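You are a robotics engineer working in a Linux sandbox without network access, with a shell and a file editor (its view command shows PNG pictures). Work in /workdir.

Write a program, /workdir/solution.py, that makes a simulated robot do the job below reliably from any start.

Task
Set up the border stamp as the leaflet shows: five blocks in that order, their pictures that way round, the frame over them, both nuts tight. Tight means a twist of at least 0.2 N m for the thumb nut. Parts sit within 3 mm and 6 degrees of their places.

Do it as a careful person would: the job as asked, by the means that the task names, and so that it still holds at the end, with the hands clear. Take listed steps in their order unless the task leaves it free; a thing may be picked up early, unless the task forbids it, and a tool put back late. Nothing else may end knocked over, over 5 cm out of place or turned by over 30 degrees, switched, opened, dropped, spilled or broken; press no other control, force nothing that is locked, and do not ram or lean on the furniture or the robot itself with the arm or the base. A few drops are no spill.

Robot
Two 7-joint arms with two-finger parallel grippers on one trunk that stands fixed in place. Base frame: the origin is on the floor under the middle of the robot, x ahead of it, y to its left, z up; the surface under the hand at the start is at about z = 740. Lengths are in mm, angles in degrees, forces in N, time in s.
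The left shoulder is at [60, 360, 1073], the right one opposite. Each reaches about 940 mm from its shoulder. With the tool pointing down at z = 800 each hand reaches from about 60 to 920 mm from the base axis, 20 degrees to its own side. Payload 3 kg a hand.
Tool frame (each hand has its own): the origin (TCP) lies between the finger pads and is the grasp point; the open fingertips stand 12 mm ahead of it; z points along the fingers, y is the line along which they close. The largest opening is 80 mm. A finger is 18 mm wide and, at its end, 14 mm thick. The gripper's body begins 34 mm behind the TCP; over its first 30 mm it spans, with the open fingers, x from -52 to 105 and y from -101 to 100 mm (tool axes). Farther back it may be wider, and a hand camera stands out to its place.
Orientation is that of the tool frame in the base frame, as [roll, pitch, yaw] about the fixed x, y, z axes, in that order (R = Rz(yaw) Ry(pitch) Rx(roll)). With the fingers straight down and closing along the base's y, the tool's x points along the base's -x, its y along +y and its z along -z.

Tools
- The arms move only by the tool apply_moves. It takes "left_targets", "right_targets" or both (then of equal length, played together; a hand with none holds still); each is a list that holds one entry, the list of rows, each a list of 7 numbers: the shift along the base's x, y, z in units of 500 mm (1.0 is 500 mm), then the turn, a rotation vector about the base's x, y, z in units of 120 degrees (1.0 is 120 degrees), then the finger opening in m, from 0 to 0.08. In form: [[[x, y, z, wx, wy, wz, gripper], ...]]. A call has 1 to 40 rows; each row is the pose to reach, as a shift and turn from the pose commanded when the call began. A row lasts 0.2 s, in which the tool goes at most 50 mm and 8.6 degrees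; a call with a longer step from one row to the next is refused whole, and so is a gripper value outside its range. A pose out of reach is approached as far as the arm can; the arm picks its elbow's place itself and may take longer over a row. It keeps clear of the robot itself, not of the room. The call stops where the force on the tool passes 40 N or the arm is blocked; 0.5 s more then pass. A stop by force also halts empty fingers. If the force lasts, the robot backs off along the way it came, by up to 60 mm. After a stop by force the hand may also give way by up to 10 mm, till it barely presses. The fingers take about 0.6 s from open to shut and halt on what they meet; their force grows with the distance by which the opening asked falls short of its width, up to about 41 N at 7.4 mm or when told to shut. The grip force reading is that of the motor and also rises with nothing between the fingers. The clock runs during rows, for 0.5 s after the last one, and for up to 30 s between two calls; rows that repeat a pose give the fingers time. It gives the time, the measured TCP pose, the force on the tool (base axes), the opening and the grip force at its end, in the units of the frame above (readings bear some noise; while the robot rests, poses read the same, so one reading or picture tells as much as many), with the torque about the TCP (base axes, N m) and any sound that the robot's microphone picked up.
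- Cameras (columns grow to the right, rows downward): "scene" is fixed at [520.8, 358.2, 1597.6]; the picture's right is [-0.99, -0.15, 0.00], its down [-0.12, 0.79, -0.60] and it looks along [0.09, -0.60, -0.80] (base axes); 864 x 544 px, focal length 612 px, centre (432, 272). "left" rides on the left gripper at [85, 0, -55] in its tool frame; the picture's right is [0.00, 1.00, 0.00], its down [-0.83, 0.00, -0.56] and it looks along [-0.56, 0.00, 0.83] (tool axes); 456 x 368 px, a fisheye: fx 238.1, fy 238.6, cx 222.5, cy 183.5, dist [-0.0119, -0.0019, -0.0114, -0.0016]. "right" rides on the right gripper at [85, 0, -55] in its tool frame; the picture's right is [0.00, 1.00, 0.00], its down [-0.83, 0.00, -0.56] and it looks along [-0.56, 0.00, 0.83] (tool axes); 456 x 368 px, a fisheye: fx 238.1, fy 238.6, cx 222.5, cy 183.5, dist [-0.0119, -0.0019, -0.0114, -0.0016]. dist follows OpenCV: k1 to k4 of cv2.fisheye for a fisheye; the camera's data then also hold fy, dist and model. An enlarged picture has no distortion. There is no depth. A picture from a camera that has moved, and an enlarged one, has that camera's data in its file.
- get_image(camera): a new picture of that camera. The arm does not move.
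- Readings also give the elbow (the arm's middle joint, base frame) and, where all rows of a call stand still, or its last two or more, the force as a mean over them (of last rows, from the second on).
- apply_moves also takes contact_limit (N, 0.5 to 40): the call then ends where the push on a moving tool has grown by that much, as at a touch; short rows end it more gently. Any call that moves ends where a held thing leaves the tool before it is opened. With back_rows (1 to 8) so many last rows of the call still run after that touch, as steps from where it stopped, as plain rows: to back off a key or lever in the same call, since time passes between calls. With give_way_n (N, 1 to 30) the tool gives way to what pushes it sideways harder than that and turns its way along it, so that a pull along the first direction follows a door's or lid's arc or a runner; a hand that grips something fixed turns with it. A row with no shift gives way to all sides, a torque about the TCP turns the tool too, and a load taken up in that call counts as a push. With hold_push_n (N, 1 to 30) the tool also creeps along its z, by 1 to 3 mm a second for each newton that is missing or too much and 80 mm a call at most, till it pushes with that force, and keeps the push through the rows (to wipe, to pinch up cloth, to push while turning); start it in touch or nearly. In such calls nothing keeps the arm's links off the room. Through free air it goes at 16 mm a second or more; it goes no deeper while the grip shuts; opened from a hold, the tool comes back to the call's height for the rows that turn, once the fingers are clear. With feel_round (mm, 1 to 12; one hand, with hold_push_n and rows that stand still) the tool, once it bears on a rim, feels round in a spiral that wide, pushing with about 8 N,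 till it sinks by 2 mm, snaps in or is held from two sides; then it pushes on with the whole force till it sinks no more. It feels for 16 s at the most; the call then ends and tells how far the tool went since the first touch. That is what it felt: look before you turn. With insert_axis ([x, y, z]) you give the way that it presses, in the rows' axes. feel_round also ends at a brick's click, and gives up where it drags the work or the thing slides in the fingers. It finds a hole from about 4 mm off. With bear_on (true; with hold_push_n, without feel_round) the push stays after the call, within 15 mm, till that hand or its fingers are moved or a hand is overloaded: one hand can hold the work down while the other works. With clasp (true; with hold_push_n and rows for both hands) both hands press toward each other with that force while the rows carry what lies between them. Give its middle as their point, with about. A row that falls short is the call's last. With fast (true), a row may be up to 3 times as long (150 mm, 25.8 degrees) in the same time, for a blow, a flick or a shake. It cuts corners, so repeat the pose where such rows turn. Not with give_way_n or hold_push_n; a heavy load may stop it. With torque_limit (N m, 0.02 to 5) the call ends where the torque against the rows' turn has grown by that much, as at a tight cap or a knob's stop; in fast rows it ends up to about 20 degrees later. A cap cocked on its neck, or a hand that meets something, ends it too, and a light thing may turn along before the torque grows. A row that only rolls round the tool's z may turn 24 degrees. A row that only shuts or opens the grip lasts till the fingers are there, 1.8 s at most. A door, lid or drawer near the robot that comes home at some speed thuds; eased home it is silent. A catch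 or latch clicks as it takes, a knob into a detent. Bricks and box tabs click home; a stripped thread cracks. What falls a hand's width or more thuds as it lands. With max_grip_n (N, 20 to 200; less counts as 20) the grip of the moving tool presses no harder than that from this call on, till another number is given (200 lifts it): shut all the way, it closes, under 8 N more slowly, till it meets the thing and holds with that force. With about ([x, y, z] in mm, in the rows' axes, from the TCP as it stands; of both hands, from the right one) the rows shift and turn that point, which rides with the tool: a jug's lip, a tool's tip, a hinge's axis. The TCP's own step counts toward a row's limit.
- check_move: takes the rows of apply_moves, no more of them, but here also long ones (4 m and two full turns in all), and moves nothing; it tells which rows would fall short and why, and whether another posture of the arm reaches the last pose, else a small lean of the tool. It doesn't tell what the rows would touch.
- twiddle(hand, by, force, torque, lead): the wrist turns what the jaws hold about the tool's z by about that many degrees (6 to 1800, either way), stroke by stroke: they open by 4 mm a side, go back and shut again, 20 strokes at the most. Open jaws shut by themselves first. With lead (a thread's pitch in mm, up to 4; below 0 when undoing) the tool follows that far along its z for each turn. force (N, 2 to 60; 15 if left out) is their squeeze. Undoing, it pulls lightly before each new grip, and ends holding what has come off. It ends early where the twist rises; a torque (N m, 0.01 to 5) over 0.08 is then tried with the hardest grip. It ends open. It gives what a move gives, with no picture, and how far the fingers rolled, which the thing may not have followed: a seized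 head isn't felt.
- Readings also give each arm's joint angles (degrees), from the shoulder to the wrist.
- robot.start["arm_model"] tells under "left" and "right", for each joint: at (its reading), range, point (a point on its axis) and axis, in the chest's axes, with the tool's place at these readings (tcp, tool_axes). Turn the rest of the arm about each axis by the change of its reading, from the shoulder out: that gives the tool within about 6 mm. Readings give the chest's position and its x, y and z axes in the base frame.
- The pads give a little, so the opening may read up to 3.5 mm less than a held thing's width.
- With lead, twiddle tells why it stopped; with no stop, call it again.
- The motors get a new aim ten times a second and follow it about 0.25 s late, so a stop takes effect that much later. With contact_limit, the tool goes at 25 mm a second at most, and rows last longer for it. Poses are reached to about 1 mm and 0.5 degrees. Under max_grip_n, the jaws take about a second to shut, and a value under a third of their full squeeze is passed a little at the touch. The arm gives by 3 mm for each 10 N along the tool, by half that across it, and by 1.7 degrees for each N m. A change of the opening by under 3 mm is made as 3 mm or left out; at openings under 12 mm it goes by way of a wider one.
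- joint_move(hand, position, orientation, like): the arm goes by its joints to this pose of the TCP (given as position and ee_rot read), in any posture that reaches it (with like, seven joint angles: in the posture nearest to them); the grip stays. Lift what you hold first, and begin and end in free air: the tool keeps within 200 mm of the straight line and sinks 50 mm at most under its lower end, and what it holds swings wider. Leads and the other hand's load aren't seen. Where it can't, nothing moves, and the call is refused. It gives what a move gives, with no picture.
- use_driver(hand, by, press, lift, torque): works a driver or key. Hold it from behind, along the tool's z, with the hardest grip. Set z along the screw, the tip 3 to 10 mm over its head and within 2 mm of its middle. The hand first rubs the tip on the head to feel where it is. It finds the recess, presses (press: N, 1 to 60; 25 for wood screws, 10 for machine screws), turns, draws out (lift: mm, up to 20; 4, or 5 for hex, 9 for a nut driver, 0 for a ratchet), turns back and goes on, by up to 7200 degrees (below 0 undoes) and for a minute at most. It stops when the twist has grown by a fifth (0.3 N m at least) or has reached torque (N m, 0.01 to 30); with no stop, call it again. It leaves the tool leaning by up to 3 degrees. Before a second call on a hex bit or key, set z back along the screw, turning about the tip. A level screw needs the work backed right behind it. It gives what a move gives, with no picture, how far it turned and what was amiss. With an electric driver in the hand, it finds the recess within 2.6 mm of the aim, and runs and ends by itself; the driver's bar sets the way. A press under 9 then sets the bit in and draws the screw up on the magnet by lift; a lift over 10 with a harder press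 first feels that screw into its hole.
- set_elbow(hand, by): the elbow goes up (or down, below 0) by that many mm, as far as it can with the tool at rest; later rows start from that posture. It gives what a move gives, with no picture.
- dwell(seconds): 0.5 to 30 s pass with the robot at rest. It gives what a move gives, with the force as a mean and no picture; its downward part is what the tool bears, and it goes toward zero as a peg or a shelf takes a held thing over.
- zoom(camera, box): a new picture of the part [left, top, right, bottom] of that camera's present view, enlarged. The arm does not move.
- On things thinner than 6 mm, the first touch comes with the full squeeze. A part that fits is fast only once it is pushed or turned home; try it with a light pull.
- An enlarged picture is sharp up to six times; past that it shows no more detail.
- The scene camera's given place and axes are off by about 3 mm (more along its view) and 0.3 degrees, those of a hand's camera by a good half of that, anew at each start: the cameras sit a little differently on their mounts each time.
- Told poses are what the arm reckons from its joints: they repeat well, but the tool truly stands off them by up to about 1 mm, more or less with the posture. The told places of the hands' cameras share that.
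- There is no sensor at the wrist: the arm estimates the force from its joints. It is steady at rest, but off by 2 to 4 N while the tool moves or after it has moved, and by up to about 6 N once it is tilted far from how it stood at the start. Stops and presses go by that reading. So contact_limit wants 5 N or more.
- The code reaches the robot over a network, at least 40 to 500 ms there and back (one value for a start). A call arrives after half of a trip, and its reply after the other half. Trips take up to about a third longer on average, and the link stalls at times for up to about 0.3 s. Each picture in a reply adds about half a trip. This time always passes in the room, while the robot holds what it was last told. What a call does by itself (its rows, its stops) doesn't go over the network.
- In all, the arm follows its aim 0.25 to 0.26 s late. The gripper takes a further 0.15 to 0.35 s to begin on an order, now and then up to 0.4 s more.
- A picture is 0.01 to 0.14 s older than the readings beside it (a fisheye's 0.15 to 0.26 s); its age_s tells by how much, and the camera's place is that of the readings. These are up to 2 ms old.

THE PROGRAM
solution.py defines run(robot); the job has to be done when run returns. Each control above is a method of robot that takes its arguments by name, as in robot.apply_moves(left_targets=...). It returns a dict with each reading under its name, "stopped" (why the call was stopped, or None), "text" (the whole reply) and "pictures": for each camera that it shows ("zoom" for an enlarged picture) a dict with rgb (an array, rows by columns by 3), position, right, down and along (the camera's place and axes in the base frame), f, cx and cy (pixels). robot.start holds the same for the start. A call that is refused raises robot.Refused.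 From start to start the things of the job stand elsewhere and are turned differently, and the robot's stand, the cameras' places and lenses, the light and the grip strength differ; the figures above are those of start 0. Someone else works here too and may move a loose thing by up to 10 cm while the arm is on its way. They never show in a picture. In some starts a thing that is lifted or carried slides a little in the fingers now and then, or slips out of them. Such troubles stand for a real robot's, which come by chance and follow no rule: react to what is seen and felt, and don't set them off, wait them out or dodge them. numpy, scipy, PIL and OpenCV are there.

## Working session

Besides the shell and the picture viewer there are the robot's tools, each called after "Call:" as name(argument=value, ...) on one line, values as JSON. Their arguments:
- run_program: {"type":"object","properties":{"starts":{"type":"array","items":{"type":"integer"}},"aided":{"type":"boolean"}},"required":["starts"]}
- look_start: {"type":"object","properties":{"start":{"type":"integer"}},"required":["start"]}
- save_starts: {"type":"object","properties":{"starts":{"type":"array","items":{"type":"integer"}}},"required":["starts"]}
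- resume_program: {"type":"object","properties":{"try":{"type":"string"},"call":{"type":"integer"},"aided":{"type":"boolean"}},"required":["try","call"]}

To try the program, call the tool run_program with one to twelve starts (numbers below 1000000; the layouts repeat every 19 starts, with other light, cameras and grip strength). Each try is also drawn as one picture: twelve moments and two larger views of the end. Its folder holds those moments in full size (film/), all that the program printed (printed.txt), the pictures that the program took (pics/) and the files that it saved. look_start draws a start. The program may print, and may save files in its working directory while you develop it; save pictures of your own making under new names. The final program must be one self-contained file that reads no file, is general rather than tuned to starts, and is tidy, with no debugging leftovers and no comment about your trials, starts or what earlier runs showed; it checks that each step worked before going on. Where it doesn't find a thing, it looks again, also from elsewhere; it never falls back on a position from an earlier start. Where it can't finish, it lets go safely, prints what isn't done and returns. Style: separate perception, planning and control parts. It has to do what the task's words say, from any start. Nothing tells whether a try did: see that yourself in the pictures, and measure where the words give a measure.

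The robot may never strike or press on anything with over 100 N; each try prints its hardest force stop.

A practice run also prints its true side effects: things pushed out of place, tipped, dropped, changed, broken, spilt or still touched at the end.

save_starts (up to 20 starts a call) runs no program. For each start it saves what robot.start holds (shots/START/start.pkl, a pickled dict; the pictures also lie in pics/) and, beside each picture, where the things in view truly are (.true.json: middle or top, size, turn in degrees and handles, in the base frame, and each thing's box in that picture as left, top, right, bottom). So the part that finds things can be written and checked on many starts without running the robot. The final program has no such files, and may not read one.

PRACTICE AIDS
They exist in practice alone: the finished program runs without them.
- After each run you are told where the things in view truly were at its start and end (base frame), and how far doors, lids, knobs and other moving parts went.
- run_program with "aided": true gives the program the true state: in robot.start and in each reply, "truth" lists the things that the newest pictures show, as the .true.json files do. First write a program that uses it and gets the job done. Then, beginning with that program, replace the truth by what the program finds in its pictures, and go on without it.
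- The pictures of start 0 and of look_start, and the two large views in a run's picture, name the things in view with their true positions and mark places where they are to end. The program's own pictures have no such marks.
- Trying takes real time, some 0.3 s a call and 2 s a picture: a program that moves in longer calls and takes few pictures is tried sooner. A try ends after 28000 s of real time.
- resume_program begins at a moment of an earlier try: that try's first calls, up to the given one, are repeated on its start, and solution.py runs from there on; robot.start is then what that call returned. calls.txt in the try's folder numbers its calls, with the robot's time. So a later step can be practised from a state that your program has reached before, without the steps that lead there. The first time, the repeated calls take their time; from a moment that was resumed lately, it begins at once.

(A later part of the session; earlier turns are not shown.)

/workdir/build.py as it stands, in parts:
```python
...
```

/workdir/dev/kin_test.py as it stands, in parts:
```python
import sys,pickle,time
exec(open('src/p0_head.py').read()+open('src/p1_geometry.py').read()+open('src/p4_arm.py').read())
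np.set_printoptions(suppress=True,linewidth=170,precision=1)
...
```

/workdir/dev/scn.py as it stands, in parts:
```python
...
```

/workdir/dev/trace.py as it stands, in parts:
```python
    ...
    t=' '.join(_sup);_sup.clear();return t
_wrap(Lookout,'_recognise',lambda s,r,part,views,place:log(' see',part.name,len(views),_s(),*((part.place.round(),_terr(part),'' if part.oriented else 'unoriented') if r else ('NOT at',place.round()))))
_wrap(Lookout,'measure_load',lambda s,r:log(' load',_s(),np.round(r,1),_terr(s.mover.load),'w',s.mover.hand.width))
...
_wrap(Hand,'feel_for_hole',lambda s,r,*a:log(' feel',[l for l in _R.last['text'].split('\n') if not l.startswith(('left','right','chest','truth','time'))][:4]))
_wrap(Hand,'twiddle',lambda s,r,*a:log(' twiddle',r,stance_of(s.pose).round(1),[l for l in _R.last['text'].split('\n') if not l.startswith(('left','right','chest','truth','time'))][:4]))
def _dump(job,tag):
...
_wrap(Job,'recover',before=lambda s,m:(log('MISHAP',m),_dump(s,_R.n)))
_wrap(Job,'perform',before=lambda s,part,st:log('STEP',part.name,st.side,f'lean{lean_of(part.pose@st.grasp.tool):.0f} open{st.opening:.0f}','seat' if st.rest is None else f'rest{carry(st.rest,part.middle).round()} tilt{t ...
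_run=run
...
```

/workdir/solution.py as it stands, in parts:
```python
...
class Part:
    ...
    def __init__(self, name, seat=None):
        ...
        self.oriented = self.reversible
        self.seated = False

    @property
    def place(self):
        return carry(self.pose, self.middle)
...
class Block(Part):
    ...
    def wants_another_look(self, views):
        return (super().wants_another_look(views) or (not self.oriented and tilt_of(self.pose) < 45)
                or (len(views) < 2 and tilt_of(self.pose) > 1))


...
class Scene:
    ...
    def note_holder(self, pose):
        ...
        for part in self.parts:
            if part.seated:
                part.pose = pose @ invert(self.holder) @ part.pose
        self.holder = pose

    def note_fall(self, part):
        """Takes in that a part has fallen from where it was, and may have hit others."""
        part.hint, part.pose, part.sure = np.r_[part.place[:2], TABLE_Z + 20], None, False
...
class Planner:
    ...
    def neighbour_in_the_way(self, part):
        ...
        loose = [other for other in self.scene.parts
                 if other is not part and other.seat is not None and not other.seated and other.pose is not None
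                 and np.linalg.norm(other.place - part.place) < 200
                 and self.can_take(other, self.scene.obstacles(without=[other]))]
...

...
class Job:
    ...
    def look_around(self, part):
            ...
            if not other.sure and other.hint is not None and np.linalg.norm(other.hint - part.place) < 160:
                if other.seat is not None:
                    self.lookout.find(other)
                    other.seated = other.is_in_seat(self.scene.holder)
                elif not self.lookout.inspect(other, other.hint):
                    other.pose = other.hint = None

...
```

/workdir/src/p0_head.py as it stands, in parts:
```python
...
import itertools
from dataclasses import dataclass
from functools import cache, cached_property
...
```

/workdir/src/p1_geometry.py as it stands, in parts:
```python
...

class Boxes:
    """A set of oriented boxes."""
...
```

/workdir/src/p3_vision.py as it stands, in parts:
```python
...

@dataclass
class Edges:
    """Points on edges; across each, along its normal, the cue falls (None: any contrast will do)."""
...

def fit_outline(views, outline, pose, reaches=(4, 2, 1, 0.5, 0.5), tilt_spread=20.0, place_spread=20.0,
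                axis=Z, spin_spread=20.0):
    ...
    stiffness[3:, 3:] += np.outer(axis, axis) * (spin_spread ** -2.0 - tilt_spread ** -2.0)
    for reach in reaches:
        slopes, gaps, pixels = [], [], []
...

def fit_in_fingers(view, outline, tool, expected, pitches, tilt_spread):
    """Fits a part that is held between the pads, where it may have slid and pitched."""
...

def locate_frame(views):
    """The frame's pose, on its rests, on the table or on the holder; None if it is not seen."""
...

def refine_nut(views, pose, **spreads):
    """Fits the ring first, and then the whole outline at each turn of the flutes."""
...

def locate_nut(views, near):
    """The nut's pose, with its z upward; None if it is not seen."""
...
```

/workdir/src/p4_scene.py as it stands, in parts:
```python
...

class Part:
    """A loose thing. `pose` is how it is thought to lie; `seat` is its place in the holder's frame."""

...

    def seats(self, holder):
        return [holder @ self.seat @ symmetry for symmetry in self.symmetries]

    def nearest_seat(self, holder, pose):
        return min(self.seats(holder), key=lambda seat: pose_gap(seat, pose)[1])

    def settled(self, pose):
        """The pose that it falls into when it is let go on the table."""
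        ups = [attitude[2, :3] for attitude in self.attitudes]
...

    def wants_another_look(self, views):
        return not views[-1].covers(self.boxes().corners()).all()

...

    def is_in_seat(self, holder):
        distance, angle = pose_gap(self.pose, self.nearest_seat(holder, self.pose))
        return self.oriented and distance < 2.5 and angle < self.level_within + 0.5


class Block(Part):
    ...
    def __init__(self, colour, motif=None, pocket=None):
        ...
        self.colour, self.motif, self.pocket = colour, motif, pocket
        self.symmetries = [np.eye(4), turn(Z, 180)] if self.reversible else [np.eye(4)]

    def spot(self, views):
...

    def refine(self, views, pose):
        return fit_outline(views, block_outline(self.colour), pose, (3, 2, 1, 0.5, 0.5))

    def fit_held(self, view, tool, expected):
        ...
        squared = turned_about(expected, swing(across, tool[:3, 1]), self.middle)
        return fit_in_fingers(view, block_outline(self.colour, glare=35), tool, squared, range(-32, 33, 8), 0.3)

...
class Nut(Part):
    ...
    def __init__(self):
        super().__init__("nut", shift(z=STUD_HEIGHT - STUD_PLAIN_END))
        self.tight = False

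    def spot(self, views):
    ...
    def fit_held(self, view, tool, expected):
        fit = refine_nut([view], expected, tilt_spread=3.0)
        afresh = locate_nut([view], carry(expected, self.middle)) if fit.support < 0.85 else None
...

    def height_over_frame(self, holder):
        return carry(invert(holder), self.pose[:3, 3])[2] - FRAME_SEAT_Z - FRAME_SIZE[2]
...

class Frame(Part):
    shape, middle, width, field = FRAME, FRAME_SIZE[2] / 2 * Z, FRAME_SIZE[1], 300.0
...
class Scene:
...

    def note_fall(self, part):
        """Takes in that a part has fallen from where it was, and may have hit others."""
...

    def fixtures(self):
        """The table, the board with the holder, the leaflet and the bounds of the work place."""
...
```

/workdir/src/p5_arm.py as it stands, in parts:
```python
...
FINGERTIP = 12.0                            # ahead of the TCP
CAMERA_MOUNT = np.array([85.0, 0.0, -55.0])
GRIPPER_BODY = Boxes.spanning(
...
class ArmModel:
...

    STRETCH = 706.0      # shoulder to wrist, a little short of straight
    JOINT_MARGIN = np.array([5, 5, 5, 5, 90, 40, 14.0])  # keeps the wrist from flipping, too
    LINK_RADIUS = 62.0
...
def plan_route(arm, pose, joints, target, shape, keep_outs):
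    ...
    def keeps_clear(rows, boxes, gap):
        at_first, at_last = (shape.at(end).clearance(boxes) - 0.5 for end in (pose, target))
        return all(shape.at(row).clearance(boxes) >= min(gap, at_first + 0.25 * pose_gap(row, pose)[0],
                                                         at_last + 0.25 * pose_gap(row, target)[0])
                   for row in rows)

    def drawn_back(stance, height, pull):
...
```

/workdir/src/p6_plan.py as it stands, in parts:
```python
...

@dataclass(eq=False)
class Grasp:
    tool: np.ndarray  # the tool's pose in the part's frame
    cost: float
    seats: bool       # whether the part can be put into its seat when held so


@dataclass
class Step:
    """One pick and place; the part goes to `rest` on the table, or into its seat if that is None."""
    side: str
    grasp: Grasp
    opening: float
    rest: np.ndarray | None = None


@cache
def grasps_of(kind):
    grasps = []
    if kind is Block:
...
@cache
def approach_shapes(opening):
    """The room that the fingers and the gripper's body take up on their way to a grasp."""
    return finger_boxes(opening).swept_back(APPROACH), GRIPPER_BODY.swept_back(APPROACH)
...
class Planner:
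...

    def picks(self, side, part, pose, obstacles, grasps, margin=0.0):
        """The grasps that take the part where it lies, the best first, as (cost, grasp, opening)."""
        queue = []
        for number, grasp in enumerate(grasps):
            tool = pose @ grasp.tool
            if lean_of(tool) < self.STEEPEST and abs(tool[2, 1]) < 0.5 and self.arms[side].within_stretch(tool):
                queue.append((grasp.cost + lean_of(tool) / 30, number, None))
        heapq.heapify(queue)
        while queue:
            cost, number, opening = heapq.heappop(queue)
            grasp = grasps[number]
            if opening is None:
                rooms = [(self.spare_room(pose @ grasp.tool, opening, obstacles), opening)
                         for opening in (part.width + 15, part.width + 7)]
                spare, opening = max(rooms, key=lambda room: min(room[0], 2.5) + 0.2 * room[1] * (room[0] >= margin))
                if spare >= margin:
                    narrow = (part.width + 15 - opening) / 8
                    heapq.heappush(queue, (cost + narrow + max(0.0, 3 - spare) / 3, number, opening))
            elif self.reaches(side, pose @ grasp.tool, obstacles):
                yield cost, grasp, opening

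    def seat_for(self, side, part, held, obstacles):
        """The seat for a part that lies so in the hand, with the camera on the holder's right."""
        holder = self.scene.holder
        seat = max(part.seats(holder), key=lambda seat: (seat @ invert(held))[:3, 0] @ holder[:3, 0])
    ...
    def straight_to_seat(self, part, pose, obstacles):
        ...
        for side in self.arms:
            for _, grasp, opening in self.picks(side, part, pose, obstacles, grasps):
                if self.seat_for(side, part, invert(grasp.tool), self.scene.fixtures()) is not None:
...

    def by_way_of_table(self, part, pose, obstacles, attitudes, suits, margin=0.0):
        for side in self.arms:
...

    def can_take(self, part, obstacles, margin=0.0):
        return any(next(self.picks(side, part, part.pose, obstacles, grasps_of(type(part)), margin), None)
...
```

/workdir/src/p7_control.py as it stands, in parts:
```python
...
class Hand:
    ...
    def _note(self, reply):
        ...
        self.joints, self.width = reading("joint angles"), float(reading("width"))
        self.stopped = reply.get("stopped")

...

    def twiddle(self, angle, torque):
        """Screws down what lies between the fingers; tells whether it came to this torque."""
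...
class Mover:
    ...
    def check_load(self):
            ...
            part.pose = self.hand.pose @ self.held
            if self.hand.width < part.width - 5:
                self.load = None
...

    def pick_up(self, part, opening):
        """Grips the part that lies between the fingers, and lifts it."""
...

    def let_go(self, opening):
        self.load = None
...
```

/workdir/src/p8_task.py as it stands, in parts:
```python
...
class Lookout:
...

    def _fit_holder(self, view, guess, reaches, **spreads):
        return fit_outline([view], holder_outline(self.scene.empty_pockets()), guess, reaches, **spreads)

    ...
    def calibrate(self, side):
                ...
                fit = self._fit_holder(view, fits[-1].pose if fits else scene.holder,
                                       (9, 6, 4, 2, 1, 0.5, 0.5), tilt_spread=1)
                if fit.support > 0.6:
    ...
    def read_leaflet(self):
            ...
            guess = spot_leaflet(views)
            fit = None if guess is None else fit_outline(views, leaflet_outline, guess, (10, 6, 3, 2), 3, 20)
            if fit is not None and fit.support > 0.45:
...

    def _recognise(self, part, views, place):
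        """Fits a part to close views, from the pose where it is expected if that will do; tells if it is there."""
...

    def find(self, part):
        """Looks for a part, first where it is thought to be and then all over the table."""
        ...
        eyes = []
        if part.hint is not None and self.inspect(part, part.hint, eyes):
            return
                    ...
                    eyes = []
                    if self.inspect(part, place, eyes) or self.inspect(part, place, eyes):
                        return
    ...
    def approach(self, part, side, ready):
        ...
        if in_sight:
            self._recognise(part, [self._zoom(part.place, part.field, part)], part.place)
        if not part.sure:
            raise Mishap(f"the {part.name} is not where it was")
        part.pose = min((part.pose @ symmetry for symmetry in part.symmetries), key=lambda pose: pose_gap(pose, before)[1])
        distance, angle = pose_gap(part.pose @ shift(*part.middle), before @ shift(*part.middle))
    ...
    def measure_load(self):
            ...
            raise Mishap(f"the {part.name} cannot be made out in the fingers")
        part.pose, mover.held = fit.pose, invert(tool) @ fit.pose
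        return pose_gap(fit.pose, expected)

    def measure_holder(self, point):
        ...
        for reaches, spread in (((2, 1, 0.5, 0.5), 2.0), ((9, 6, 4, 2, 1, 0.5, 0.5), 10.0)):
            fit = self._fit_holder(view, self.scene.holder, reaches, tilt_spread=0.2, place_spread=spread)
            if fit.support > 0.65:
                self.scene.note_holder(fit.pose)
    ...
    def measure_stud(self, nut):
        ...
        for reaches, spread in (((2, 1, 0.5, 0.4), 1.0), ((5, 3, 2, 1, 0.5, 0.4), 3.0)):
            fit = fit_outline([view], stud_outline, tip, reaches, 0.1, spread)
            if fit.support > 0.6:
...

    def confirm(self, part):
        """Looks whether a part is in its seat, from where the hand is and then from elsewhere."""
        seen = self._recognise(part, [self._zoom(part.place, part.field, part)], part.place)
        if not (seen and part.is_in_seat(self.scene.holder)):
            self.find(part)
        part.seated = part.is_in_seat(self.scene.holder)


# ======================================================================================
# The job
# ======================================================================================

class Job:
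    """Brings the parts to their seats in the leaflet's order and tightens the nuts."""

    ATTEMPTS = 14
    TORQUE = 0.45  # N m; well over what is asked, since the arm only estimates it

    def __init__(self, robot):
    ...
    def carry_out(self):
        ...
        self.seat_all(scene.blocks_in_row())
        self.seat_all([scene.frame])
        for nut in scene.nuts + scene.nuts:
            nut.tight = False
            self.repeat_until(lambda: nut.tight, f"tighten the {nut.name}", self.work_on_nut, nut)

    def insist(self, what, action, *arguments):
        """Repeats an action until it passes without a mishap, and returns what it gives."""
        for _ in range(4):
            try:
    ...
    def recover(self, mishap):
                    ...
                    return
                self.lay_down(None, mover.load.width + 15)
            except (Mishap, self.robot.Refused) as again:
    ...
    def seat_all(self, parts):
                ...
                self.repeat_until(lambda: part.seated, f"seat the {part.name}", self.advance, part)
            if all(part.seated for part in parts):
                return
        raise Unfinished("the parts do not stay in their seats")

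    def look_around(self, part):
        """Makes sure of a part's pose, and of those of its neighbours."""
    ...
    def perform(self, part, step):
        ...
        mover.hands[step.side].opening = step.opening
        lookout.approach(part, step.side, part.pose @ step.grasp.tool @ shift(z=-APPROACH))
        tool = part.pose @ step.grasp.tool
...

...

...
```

```bash
cd /workdir; cp -r src /tmp/src_ctx4_before; python3 - <<'E'
import re
def sub(f,a,b,n=1):
    s=open(f).read(); assert s.count(a)>=1,(f,a); assert n!=1 or s.count(a)==1,(f,a,s.count(a)); open(f,'w').write(s.replace(a,b))
def between(f,a,b,new):
    s=open(f).read(); i=s.index(a); j=s.index(b,i) if b else len(s); open(f,'w').write(s[:i]+new+s[j:])
V='src/p3_vision.py'
between(V,'def fit_in_fingers','def locate_frame','''def fit_in_fingers(view, outline, tool, expected, pitches, turn_spread):
    """Fits a part that is held between the pads, where it may have slid and pitched."""
    def fit_from(pose, reaches):
        return fit_outline([view], outline, pose, reaches, 3.0, turn_spread)

    def merit(fit):
        distance, angle = pose_gap(fit.pose, expected)
        return fit.support - 0.003 * distance - 0.006 * angle

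    fit = fit_from(expected, (3, 2, 1, 0.5, 0.5))
    if fit.support > 0.92:
        return fit
    across = unit(np.cross(Y, carry(invert(tool), view.eye)))
    starts = [tool @ shift(*offset * across) @ turn(Y, pitch) @ invert(tool) @ expected
              for offset in range(-12, 13, 4) for pitch in pitches]
    slid = max((fit_from(start, (3, 2, 1, 0.5)) for start in starts), key=merit)
    slid = fit_from(slid.pose, (1, 0.5, 0.5))
    return slid if merit(slid) > merit(fit) + 0.02 else fit


''')
between(V,'def fit_outline','    for reach in reaches:','''def fit_outline(views, outline, pose, reaches, place_spread=20.0, tilt_spread=20.0, spin_spread=None):
    """Refines a pose until the outline lies on the edges in the pictures.

    The spreads tell how far the fit may stray from the given pose where the edges say little:
    by a shift, by a tilt and by a spin about the vertical, which is like the tilt if not given.
    """
    first, support = pose, 0.0
    lever = np.radians(1.0)
    spreads = [place_spread] * 3 + [tilt_spread] * 2 + [spin_spread or tilt_spread]
    stiffness = np.diag(np.array(spreads, float) ** -2)
''')
between(V,'def refine_nut','def locate_nut','''def refine_nut(views, pose, place_spread=20.0, tilt_spread=20.0):
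    """Fits the ring first, and then the whole outline at each turn of the flutes."""
    spreads = place_spread, tilt_spread, 20.0
    pose = fit_outline(views, nut_ring_outline, pose, (3, 2, 1, 0.5), *spreads).pose
    return max((fit_outline(views, nut_outline, pose @ turn(Z, spin), (1.5, 1, 0.7, 0.5, 0.4), *spreads)
                for spin in np.arange(4) * 90 / NUT_FLUTES), key=lambda fit: fit.support)


''')
S='src/p4_scene.py'
sub(S,'''    def seats(self, holder):
        return [holder @ self.seat @ symmetry for symmetry in self.symmetries]

    def nearest_seat(self, holder, pose):
        return min(self.seats(holder), key=lambda seat: pose_gap(seat, pose)[1])
''','''    def seats(self, holder):
        return [holder @ self.seat @ symmetry for symmetry in self.symmetries]

    def turned_like(self, pose, other):
        """Of the poses in which it looks just as in `pose`, the one nearest to the other."""
        symmetries = self.symmetries if self.oriented else HALF_TURNS
        return min((pose @ symmetry for symmetry in symmetries), key=lambda alike: pose_gap(alike, other)[1])
''')
sub(S,'''    def is_in_seat(self, holder):
        distance, angle = pose_gap(self.pose, self.nearest_seat(holder, self.pose))
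        return self.oriented and distance < 2.5 and angle < self.level_within + 0.5
''','''    def is_ready_to_seat(self):
        return self.oriented

    def is_in_seat(self, holder):
        seat = self.shape.at(self.turned_like(holder @ self.seat, self.pose))
        return self.oriented and np.linalg.norm(seat.corners() - self.boxes().corners(), axis=2).max() < 4.5
''')
sub(S,'''class Part:
''','''HALF_TURNS = [np.eye(4), turn(Z, 180)]


class Part:
''')
sub(S,'self.symmetries = [np.eye(4), turn(Z, 180)] if self.reversible else [np.eye(4)]','self.symmetries = HALF_TURNS if self.reversible else HALF_TURNS[:1]')
sub(S,'    symmetries = [np.eye(4), turn(Z, 180)]\n','    symmetries = HALF_TURNS\n')
sub(S,'''    def refine(self, views, pose):
        return fit_outline(views, block_outline(self.colour), pose, (3, 2, 1, 0.5, 0.5))
''','''    def refine(self, views, pose, spread):
        whole, matt = (fit_outline(views, block_outline(self.colour, glare), pose, (3, 2, 1, 0.5, 0.5),
                                   spread, 2 * spread) for glare in (0, 30))
        return matt if matt.support > whole.support + 0.12 else whole
''')
sub(S,'range(-32, 33, 8), 0.3)','range(-30, 31, 6), 0.3)')
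sub(S,'''    def wants_another_look(self, views):
        return (super().wants_another_look(views) or (not self.oriented''','''    def is_ready_to_seat(self):
        return self.oriented and tilt_of(self.pose) < 1

    def wants_another_look(self, views):
        return (super().wants_another_look(views) or (not self.oriented''')
sub(S,'''    def refine(self, views, pose):
        return refine_nut(views, pose, tilt_spread=3.0)
''','''    def refine(self, views, pose, spread):
        return refine_nut(views, pose, spread, min(2 * spread, 3.0))
''')
between(S,'''        fit = refine_nut([view], expected, tilt_spread=3.0)''','''    def wants_another_look(self, views):
        return super().wants_another_look(views) or len(views) < 2''','''        fit = refine_nut([view], expected, 3.0, 3.0)
        afresh = locate_nut([view], carry(expected, self.middle)) if fit.support < 0.85 else None
        return fit if afresh is None or afresh.support < fit.support + 0.04 else afresh

''')
between(S,'    def height_over_frame','class Frame','''    def is_down(self, holder):
        """Whether it is on its stud and bears on the frame."""
        return self.is_in_seat(holder) and self.pose[2, 3] < HOLDER_Z + FRAME_SEAT_Z + FRAME_SIZE[2] + 1.5

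    def is_in_seat(self, holder):
        offset = carry(invert(holder @ self.seat), self.pose[:3, 3])
        return np.hypot(*offset[:2]) < 8.0 and -10.0 < offset[2] < 2.5 and tilt_of(self.pose) < 12


''')
sub(S,"        self.tight = False\n","        self.run_down = self.tight = False\n")
sub(S,'''    def refine(self, views, pose):
        return fit_outline(views, frame_outline, pose, (3, 2, 1, 0.5, 0.5))
''','''    def refine(self, views, pose, spread):
        return fit_outline(views, frame_outline, pose, (3, 2, 1, 0.5, 0.5), spread, 2 * spread)
''')
between(S,'    def note_fall','    def fixtures','''    def doubt_around(self, place):
        """Takes in that something may have been shifted near a place."""
        for part in self.parts:
            if part.pose is not None and np.linalg.norm((part.place - place)[:2]) < 130:
                part.sure = False

    def note_fall(self, part):
        """Takes in that a part has fallen from where it was, and may have hit others."""
        self.doubt_around(part.place)
        part.hint, part.pose = np.r_[part.place[:2], TABLE_Z + 20], None

''')
A='src/p5_arm.py'
sub(A,'STRETCH = 706.0      # shoulder','STRETCH = 714.0  # shoulder')
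sub(A,'[5, 5, 5, 5, 90, 40, 14.0]','[5, 5, 5, 5, 90, 40, 10.0]')
sub(A,'''        return all(shape.at(row).clearance(boxes) >= min(gap, at_first + 0.25 * pose_gap(row, pose)[0],
                                                         at_last + 0.25 * pose_gap(row, target)[0])
                   for row in rows)
''','''        return all(shape.at(row).clearance(boxes) >= min(gap, at_first + 0.25 * level_distance(row, pose),
                                                         at_last + 0.25 * level_distance(row, target))
                   for row in rows)
''')
sub('src/p1_geometry.py','class Boxes:','''def level_distance(a, b):
    return float(np.linalg.norm(a[:2, 3] - b[:2, 3]))


class Boxes:''')
P='src/p6_plan.py'
between(P,'@dataclass(eq=False)\nclass Grasp','@dataclass\nclass Step','''@dataclass(eq=False)
class Grasp:
    tool: np.ndarray     # the tool's pose in the part's frame
    width: float
    cost: float
    seats: bool = False  # whether the part can be put into its seat when held so
    skew: float = 0.0    # the hand comes turned by this much, and the part follows as the fingers shut

    def on(self, pose):
        """The tool's pose for taking a part that lies so."""
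        tool = pose @ self.tool
        return turned_about(tool, turn(Z, self.skew), PAD_MIDDLE) if self.skew else tool

    def openings(self):
        return [self.width + 0.5 * abs(self.skew) + play for play in (15, 7)]


''')
between(P,'@cache\ndef grasps_of','@cache\ndef approach_shapes','''def block_grasps(holds, pitches):
    """Grasps round each (frame, width, cost); the fingers shut along that frame's y, at its origin."""
    for (hold, width, cost), pitch, back in itertools.product(holds, pitches, (0, 4, 7)):
        tool = hold @ turn(Y, pitch) @ DOWN @ shift(*-PAD_MIDDLE - back * Z)
        by_body = width == BLOCK_WIDTH
        if GRIPPER_BODY.at(tool).clearance(BLOCK) > 4 and (not by_body or (
                carry(tool, PAD_MIDDLE)[2] < 33.5 and finger_boxes(width).at(tool).clearance(BLOCK_FOOT) > 1.5)):
            yield pitch, Grasp(tool, width, cost + back / 8)


@cache
def grasps_of(kind):
    """The plain ways to hold a part."""
    grasps = []
    if kind is Block:
        for spin in range(0, 360, 90):
            holds = [(shift(z=height) @ turn(Z, spin), BLOCK_WIDTH, (height - 24) / 8) for height in (24, 29)]
            grasps += [replace(grasp, cost=grasp.cost + abs(pitch) / 40, seats=spin % 180 == 0 and abs(pitch) <= 20)
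                       for pitch, grasp in block_grasps(holds, range(-130, 131, 10))]
    elif kind is Nut:
        for symmetry, pitch, back in itertools.product(Nut.symmetries, range(-100, 101, 10), (8, 10.5, 5)):
            tool = shift(z=9) @ symmetry @ turn(Y, pitch) @ DOWN @ shift(z=-back)
            grasps.append(Grasp(tool, Nut.width, abs(pitch) / 25 + abs(back - 8) / 5, abs(pitch) <= 20))
    else:
        for symmetry, along, pitch, roll, back in itertools.product(
                Frame.symmetries, (0, -15, 15, -30, 30), (0, -8, 8), (0, -6, 6), (0.7, 2.0)):
            tool = shift(along) @ symmetry @ turn(Y, pitch) @ turn(X, roll) @ DOWN @ shift(z=-FINGERTIP - back)
            cost = abs(along) / 10 + abs(pitch) / 4 + abs(roll) / 2 + back
            grasps.append(Grasp(tool, Frame.width, cost, pitch == roll == 0))
    return grasps


@cache
def awkward_grasps_of(kind):
    """Ways to get a block out of a tight or far spot: low on its body, by its foot or its ends, and askew."""
    if kind is not Block:
        return []
    length = BLOCK_TOP + BLOCK_RELIEF
    holds = [(shift(z=length / 2) @ turn(X, side), length, 2.0) for side in (-90, 90)]
    for spin in range(0, 360, 90):
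        holds += [(shift(z=height) @ turn(Z, spin), BLOCK_WIDTH, 0.0) for height in (20, 26)]
        holds.append((shift(z=4) @ turn(Z, spin), 22.0 if spin % 180 else 28.0, 1.0))
    return [replace(grasp, cost=grasp.cost + abs(skew) / 10, skew=skew)
            for _, grasp in block_grasps(holds, range(-180, 180, 10)) for skew in range(-24, 25, 12)]


''')
between(P,'    def picks(','    def seat_for','''    def picks(self, side, part, pose, obstacles, grasps, margin=0.0):
        """The grasps that take the part where it lies, the best first, as (grasp, opening)."""
        queue = []
        for number, grasp in enumerate(grasps):
            _, closing, pointing = pose[2, :3] @ grasp.tool[:3, :3]
            lean = np.degrees(np.arccos(min(-pointing, 1.0)))
            if lean < self.STEEPEST and abs(closing) < 0.5 and self.arms[side].within_stretch(grasp.on(pose)):
                queue.append((grasp.cost + lean / 30, number, None))
        heapq.heapify(queue)
        while queue:
            cost, number, opening = heapq.heappop(queue)
            grasp = grasps[number]
            tool = grasp.on(pose)
            if opening is None:
                around = obstacles + part.shape.at(pose) if grasp.skew else obstacles
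                for narrow, opening in enumerate(grasp.openings()):
                    spare = self.spare_room(tool, opening, around)
                    if spare >= margin:
                        heapq.heappush(queue, (cost + narrow + max(0.0, 3 - spare) / 3, number, opening))
                        break
            elif self.reaches(side, tool, obstacles):
                yield grasp, opening

''')
sub(P,'for _, grasp, opening in self.picks(side, part, pose, obstacles, grasps):','for grasp, opening in self.picks(side, part, pose, obstacles, grasps):')
between(P,'    def by_way_of_table','    def can_take','''    def by_way_of_table(self, part, pose, obstacles, grasps, attitudes, suits=lambda rest: True):
        for side in self.arms:
            for grasp, opening in self.picks(side, part, pose, obstacles, grasps):
                for attitude in attitudes:
                    rest = self.rest_for(side, part, invert(grasp.tool), opening, attitude, pose, obstacles, suits)
                    if rest is not None:
                        return Step(side, grasp, opening, rest)
        return None

    def step_aside(self, part):
        """A step that lays the part on the table, from where its way on is as short as can be."""
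        obstacles, plain = self.scene.obstacles(without=[part]), grasps_of(type(part))
        turns = (-12, 0, 12) if part.oriented else (-12, 0, 12, 168, 180, 192)
        upright = [attitude for attitude in part.attitudes if abs(attitude[2, 2]) > 0.9]
        lying = [attitude for attitude in part.attitudes if abs(attitude[2, 2]) < 0.9]

        def can_be_seated(rest):
            return all(self.straight_to_seat(part, turned_in_place(rest, turn(Z, angle)), obstacles) for angle in turns)

        def can_be_stood_up(rest):
            return self.by_way_of_table(part, rest, obstacles, plain, upright) is not None

        steps = (self.by_way_of_table(part, part.pose, obstacles, grasps, attitudes, suits)
                 for grasps in (plain, awkward_grasps_of(type(part)))
                 for attitudes, suits in ((upright, can_be_seated), (lying, can_be_stood_up)))
        return next(filter(None, steps), None)

    def next_step(self, part):
        obstacles = self.scene.obstacles(without=[part])
        step = self.straight_to_seat(part, part.pose, obstacles) if part.is_ready_to_seat() else None
        return step or self.step_aside(part)

''')
sub('src/p0_head.py','from dataclasses import dataclass','from dataclasses import dataclass, replace')
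sub(A,'CAMERA_MOUNT =','PAD_MIDDLE = 3.0 * Z\nCAMERA_MOUNT =')
C='src/p7_control.py'
between(C,'    def twiddle','    def look','''    def screw_down(self, torque):
        """Gives the nut between the fingers a spell of turns; tells whether it came to this torque."""
        self._note(self.robot.twiddle(hand=self.side, by=1800, force=22, torque=torque, lead=STUD_PITCH))
        self.opening = self.width
        return "torque asked for" in self.stopped

    def meets_torque(self, torque):
        """Slowly turns what the fingers hold, clockwise from above; tells whether it takes this torque."""
        self.follow([self.pose @ turn(Z, angle) for angle in range(2, 41, 2)], torque_limit=torque)
        return "torque grew" in self.stopped

''')
sub(C,'self.stopped = reply.get("stopped")','self.stopped = reply.get("stopped") or ""')
sub(C,'if self.hand.width < part.width - 5:','if self.hand.width < 10 or "left the tool" in self.hand.stopped:')
between(C,'    def pick_up','    def let_go','''    def grip(self, part, width):
        """Shuts the fingers on a part; lets go and raises a Mishap if they don't come to this width."""
        opening = self.hand.opening
        self.hand.set_opening(0)
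        part.sure = False
        if abs(self.hand.width - width) > 3.5:
            self.let_go(opening)
            raise Mishap(f"the fingers did not get a proper hold of the {part.name}")

    def pick_up(self, part, pose, width):
        """Grips the part, which comes to this pose as the fingers shut, and lifts it."""
        hand = self.hand
        held = invert(hand.pose) @ pose
        self.grip(part, width)
        self.load, self.held, part.seated = part, held, False
        hand.glide(shift(z=LIFT) @ hand.pose, step=12)
        self.check_load()

''')
T='src/p8_task.py'
sub(T,'(9, 6, 4, 2, 1, 0.5, 0.5), tilt_spread=1)','(9, 6, 4, 2, 1, 0.5, 0.5), 20, 1)')
sub(T,'''    def _fit_holder(self, view, guess, reaches, **spreads):
        return fit_outline([view], holder_outline(self.scene.empty_pockets()), guess, reaches, **spreads)''','''    def _fit_holder(self, view, guess, reaches, place_spread, tilt_spread):
        outline = holder_outline(self.scene.empty_pockets())
        return fit_outline([view], outline, guess, reaches, place_spread, tilt_spread, 20.0)''')
sub(T,'(10, 6, 3, 2), 3, 20)','(10, 6, 3, 2), 20, 3, 20)')
between(T,'    def _recognise','    def find(self','''    def _recognise(self, part, views, place, spread=20.0):
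        """Fits a part to close views, from the pose where it is expected if that will do; tells if it is there."""
        part.sure = False
        fit = None if part.pose is None else part.refine(views, part.pose, spread)
        afresh = fit is None or fit.support < 0.8
        if afresh:
            fit = part.locate(views, place)
        if fit is None or not -4 < part.shape.at(fit.pose).lowest() - TABLE_Z < 100:
            return False
        if any((other.sure or other.seated) and np.linalg.norm(other.place - carry(fit.pose, part.middle)) < 15
               for other in self.scene.twins_of(part)):
            return False
        part.oriented = part.reversible or (part.oriented and not afresh)
        part.note(fit.pose, views)
        return True

    def _glance(self, part, spread):
        """Looks from where the hand is whether a part is about where it is expected."""
        return self._recognise(part, [self._zoom(part.place, part.field, part)], part.place, spread)

    def inspect(self, part, place, eyes=None):
        """Looks closely for a part near a place, from other sides than `eyes`; tells whether it is there."""
        eyes, views = [] if eyes is None else eyes, []
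        part.sure = False
        while len(views) < 3 and self._aim(place, self.CLOSE, without=[part], earlier=eyes):
            views.append(self._zoom(place, part.field, part))
            eyes.append(views[-1].eye)
            if not self._recognise(part, views, place) or not part.wants_another_look(views):
                break
            place = part.place
        return part.sure

''')
sub(T,'if part.hint is not None and self.inspect(part, part.hint, eyes):','if part.hint is not None and any(self.inspect(part, part.hint, eyes) for _ in range(2)):')
sub(T,'if self.inspect(part, place, eyes) or self.inspect(part, place, eyes):','if any(self.inspect(part, place, eyes) for _ in range(2)):')
sub(T,'''            self._recognise(part, [self._zoom(part.place, part.field, part)], part.place)
        if not part.sure:''','''            self._glance(part, 0.7)
        if not part.sure:''')
sub(T,'part.pose = min((part.pose @ symmetry for symmetry in part.symmetries), key=lambda pose: pose_gap(pose, before)[1])','part.pose = part.turned_like(part.pose, before)')
sub(T,'''        part.pose, mover.held = fit.pose, invert(tool) @ fit.pose
        return pose_gap(fit.pose, expected)''','''        part.pose = part.turned_like(fit.pose, expected)
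        mover.held = invert(tool) @ part.pose
        return pose_gap(part.pose, expected)''')
sub(T,'''reaches, tilt_spread=0.2, place_spread=spread)
            if fit.support > 0.65:''','''reaches, spread, 0.2)
            if fit.support > 0.58:''')
sub(T,'tip, reaches, 0.1, spread)','tip, reaches, spread, 0.1)')
between(T,'    def confirm','\n\n# =====','''    def confirm(self, part):
        """Looks whether a part is in its seat, from where the hand is and, in doubt, from other sides."""
        expected, oriented = part.pose, part.oriented
        if not (self._glance(part, 0.4) and part.is_in_seat(self.scene.holder)):
            part.expect(expected)
            part.oriented = oriented
            self.find(part)
        part.seated = part.is_in_seat(self.scene.holder)

    def review(self, parts):
        """Looks over the holder from the robot's side whether these parts are still in their seats."""
        holder = self.scene.holder
        facing = heading(holder[:3, 1])
        for part in parts:
            if self._aim(holder[:3, 3], 200, yaws=[facing, facing - 15, facing + 15]):
                self.confirm(part)
''')
sub(T,'''    TORQUE = 0.45  # N m; well over what is asked, since the arm only estimates it
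''','''    TORQUE = 0.4  # N m; well over what is asked, since the arm only estimates it
''')
between(T,'        self.seat_all([scene.frame])','    def insist','''        self.seat_all([scene.frame])
        for nut in scene.nuts:
            self.repeat_until(lambda: nut.run_down, f"screw the {nut.name} down", self.fasten, nut)
        for nut in scene.nuts:
            self.repeat_until(lambda: nut.tight, f"tighten the {nut.name}", self.fasten, nut)
        self.insist("look over the stamp", self.check_stamp)

''')
sub(T,'self.lay_down(None, mover.load.width + 15)','self.lay_down(None, mover.hand.width + 15)')
sub(T,'mover.let_go(mover.load.width + 15)','mover.let_go(mover.hand.width + 15)')
sub(T,'''            if all(part.seated for part in parts):
                return
''','''            self.insist("look over the holder", self.lookout.review, parts)
            if all(part.seated for part in parts):
                return
''')
between(T,'        lookout.approach(part, step.side, part.pose @','        lookout.measure_load()\n        if step.rest','''        lookout.approach(part, step.side, step.grasp.on(part.pose) @ shift(z=-APPROACH))
        tool = step.grasp.on(part.pose)
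        try:
            mover.reach_for(tool)
            mover.pick_up(part, tool @ invert(step.grasp.tool), step.grasp.width)
        except Mishap:
            self.scene.doubt_around(tool[:3, 3])
            self.planner.barred.append(tool)
            raise
''')
sub(T,'seat = part.nearest_seat(holder, seat)','seat = part.turned_like(holder @ part.seat, seat)')
between(T,'    def work_on_nut','    def stand_clear','''    def fasten(self, nut):
        """Takes a nut one step on: onto its stud, down the thread, or through the proof of its twist."""
        if not (nut.seated and nut.sure):
            self.advance(nut)
            return
        mover, scene = self.mover, self.scene
        hand = mover.use("right")
        hand.opening = nut.width + 15
        grasp = shift(z=self.NUT_HOLD) @ turn(Z, heading(-scene.holder[:3, 0])) @ DOWN
        self.lookout.approach(nut, "right", shift(*nut.pose[:3, 3] + APPROACH * Z) @ grasp)
        mover.reach_for(shift(*nut.pose[:3, 3]) @ grasp)
        nut.sure = False
        if nut.run_down:
            mover.grip(nut, nut.width)
            held_fast = hand.meets_torque(self.TORQUE)
        else:
            held_fast = hand.screw_down(self.TORQUE)
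        height = max(hand.pose[2, 3] - self.NUT_HOLD, HOLDER_Z + FRAME_SIZE[2])
        nut.expect(shift(*hand.pose[:2, 3], height))
        mover.let_go(nut.width + 15)
        self.lookout.find(nut)
        nut.seated = nut.is_in_seat(scene.holder)
        down = held_fast and nut.is_down(scene.holder)
        nut.run_down, nut.tight = down, down and nut.run_down

    def check_stamp(self):
        """Sees that the blocks and the frame are still in their seats, wherever the holder has crept to."""
        scene = self.scene
        self.lookout.find(scene.frame)
        scene.note_holder(scene.frame.turned_like(scene.frame.pose, scene.holder))
        scene.frame.pose = scene.holder @ scene.frame.seat
        self.lookout.review(scene.blocks_in_row() + [scene.frame])

''')
sub(T,'''    TORQUE = 0.4  # N m; well over what is asked, since the arm only estimates it
''','''    TORQUE = 0.4     # N m; well over what is asked, since the arm only estimates it
    NUT_HOLD = 16.0  # the TCP's height over the underside of a nut on its stud
''')
D='dev/trace.py'
sub(D,"lambda s,r,part,views,place:log(' see'","lambda s,r,part,views,place,*a:log(' see'")
sub(D,"_wrap(Hand,'twiddle',","_wrap(Hand,'meets_torque',lambda s,r,*a:log(' proof',r,stance_of(s.pose).round(1),_R.last['right_moment']))\n_wrap(Lookout,'review',before=lambda s,p:log('REVIEW'))\n_wrap(Hand,'screw_down',")
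sub(D,"lean{lean_of(part.pose@st.grasp.tool):.0f} open","lean{lean_of(part.pose@st.grasp.tool):.0f} w{st.grasp.width:.0f} skew{st.grasp.skew:.0f} open")
E
cat > dev/t_scn.py <<'E'
exec(open('dev/scn.py').read())
def desc(st,part):
    tool=st.grasp.on(part.pose)
    s=f"{st.side[0]} lean{lean_of(tool):.0f} o{st.opening:.0f}"+(f" w{st.grasp.width:.0f} skew{st.grasp.skew:.0f}" if st.grasp.skew or st.grasp.width!=part.width else '')
    if st.rest is not None: s+=f" -> {carry(st.rest,part.middle)[:2].round()} t{tilt_of(st.rest):.0f}"
    return s
def do(pl,part,out,aside=False):
    t0=time.time();st=pl.step_aside(part) if aside else pl.next_step(part);dt=time.time()-t0
    if st is None: out.append(f'{part.name[:6]} NONE({dt:.0f}s)');return None
    if not isinstance(part,Frame) and (st.rest is not None and tilt_of(part.pose)>1 or st.side!='right' or dt>4): out.append(f'{part.name[:6]} {desc(st,part)}'+(f' ({dt:.0f}s)' if dt>2 else ''))
    elif st.rest is not None: out.append(part.name[:3])
    if st.rest is None: part.pose=pl.scene.holder@part.seat;part.seated=True
    else:
        part.pose=part.settled(st.rest)
        if tilt_of(part.pose)<1: part.oriented=True
    return st
if __name__=='__main__':
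  for f in sys.argv[1:]:
        sc,pl,d=load_scene(f);out=[];t0=time.time()
        todo=[p for p in sc.parts if p.seat is not None and not p.seated]
        for k,p in enumerate(todo):
            if pl.would_be_shut_in(p,todo[:k]): out.append('early');do(pl,p,out,True)
        for p in todo:
            for n in range(5):
                st=do(pl,p,out)
                if st is None:
                    o=pl.neighbour_in_the_way(p)
                    if o is None or do(pl,o,out,True) is None: out.append('STUCK');break
                elif p.seated: break
            else: out.append('LOOP')
        print(f[5:-17],f'{time.time()-t0:.0f}s',' | '.join(out),flush=True)
E
python3 dev/t_scn.py runs/019_start{4,10,16}/scene_survey.pkl > /tmp/o1 2>&1 & python3 dev/t_scn.py runs/019_start{18,0,3}/scene_survey.pkl; wait; cat /tmp/o1
```

```text
019_start18 3s early | blue b l lean18 o41 w20 skew12 -> [513. 100.] t92 | early | fra | orange r lean1 o35 -> [ 514. -350.] t0 | pin | blue b r lean22 o35 -> [513. 100.] t10 | red
019_start0 1s early | fra | blu
019_start3 1s early | fra | blue b l lean22 o35 -> [514. 151.] t10
019_start4 5s early | red bl r lean8 o47 w20 skew24 -> [ 463. -149.] t92 (2s) | early | fra | yel | blu | red bl r lean22 o35 -> [463. -99.] t10
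019_start10 2s early | blue b l lean30 o58 w39 skew24 -> [512.  51.] t92 | early | fra | pin | blue b r lean22 o35 -> [512.  51.] t10 | red
019_start16 5s early | orange r lean6 o35 -> [ 513. -250.] t98 (4s) | early | fra | orange r lean48 o35 -> [ 513. -250.] t15 | blu
```

```bash
cd /workdir; cat > dev/ed.py <<'E'
def sub(f,a,b,n=1):
    s=open(f).read(); assert s.count(a)>=1,(f,a); assert n!=1 or s.count(a)==1,(f,a,s.count(a)); open(f,'w').write(s.replace(a,b))
def between(f,a,b,new):
    s=open(f).read(); i=s.index(a); j=s.index(b,i) if b else len(s); open(f,'w').write(s[:i]+new+s[j:])
H,G,K,V,S,A,P,C,T=[f'src/{n}.py' for n in 'p0_head p1_geometry p2_parts p3_vision p4_scene p5_arm p6_plan p7_control p8_task'.split()]
D='dev/trace.py'
E
python3 - <<'E'
exec(open('dev/ed.py').read())
sub(S,"""        self.seated = False

    @property""","""        self.seated = False
        self.threaded = False         # whether it is screwed on, so that it must not be lifted

    @property""")
sub(S,"""        return (super().wants_another_look(views) or (not self.oriented and tilt_of(self.pose) < 45)
                or (len(views) < 2 and tilt_of(self.pose) > 1))""","""        stands_plainly = tilt_of(self.pose) < 1 and self.pose[2, 3] < TABLE_Z + 20
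        return (super().wants_another_look(views) or (not self.oriented and tilt_of(self.pose) < 45)
                or (len(views) < 2 and not stands_plainly))""")
between(S,'    def is_down','    def is_in_seat(self, holder):\n        offset','''    def gap_to_frame(self):
        return self.pose[2, 3] - HOLDER_Z - FRAME_SEAT_Z - FRAME_SIZE[2]

''')
sub(T,"""        down = held_fast and nut.is_down(scene.holder)
""","""        nut.threaded |= nut.seated and nut.gap_to_frame() < 4.0
        down = held_fast and nut.seated and nut.gap_to_frame() < 1.5
""")
sub(T,"""                if other.seat is not None:
                    self.lookout.find(other)
                    other.seated = other.is_in_seat(self.scene.holder)
""","""                if other.seated:
                    self.lookout.review([other])
                elif other.seat is not None:
                    self.lookout.find(other)
""")
sub(T,"""        if part.seated:
            return
        step = self.planner.next_step(part)""","""        if part.seated:
            return
        if part.threaded:
            part.expect(self.scene.holder @ part.seat)
            raise Mishap(f"the {part.name} cannot be made out on its stud")
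        step = self.planner.next_step(part)""")
sub(P,"not other.seated and other.pose is not None\n","not (other.seated or other.threaded)\n                 and other.pose is not None\n")
E
python3 build.py dev/base.py dev/trace.py; python3 -c "import ast;ast.parse(open('solution.py').read())"
```

```text
(no output)
```

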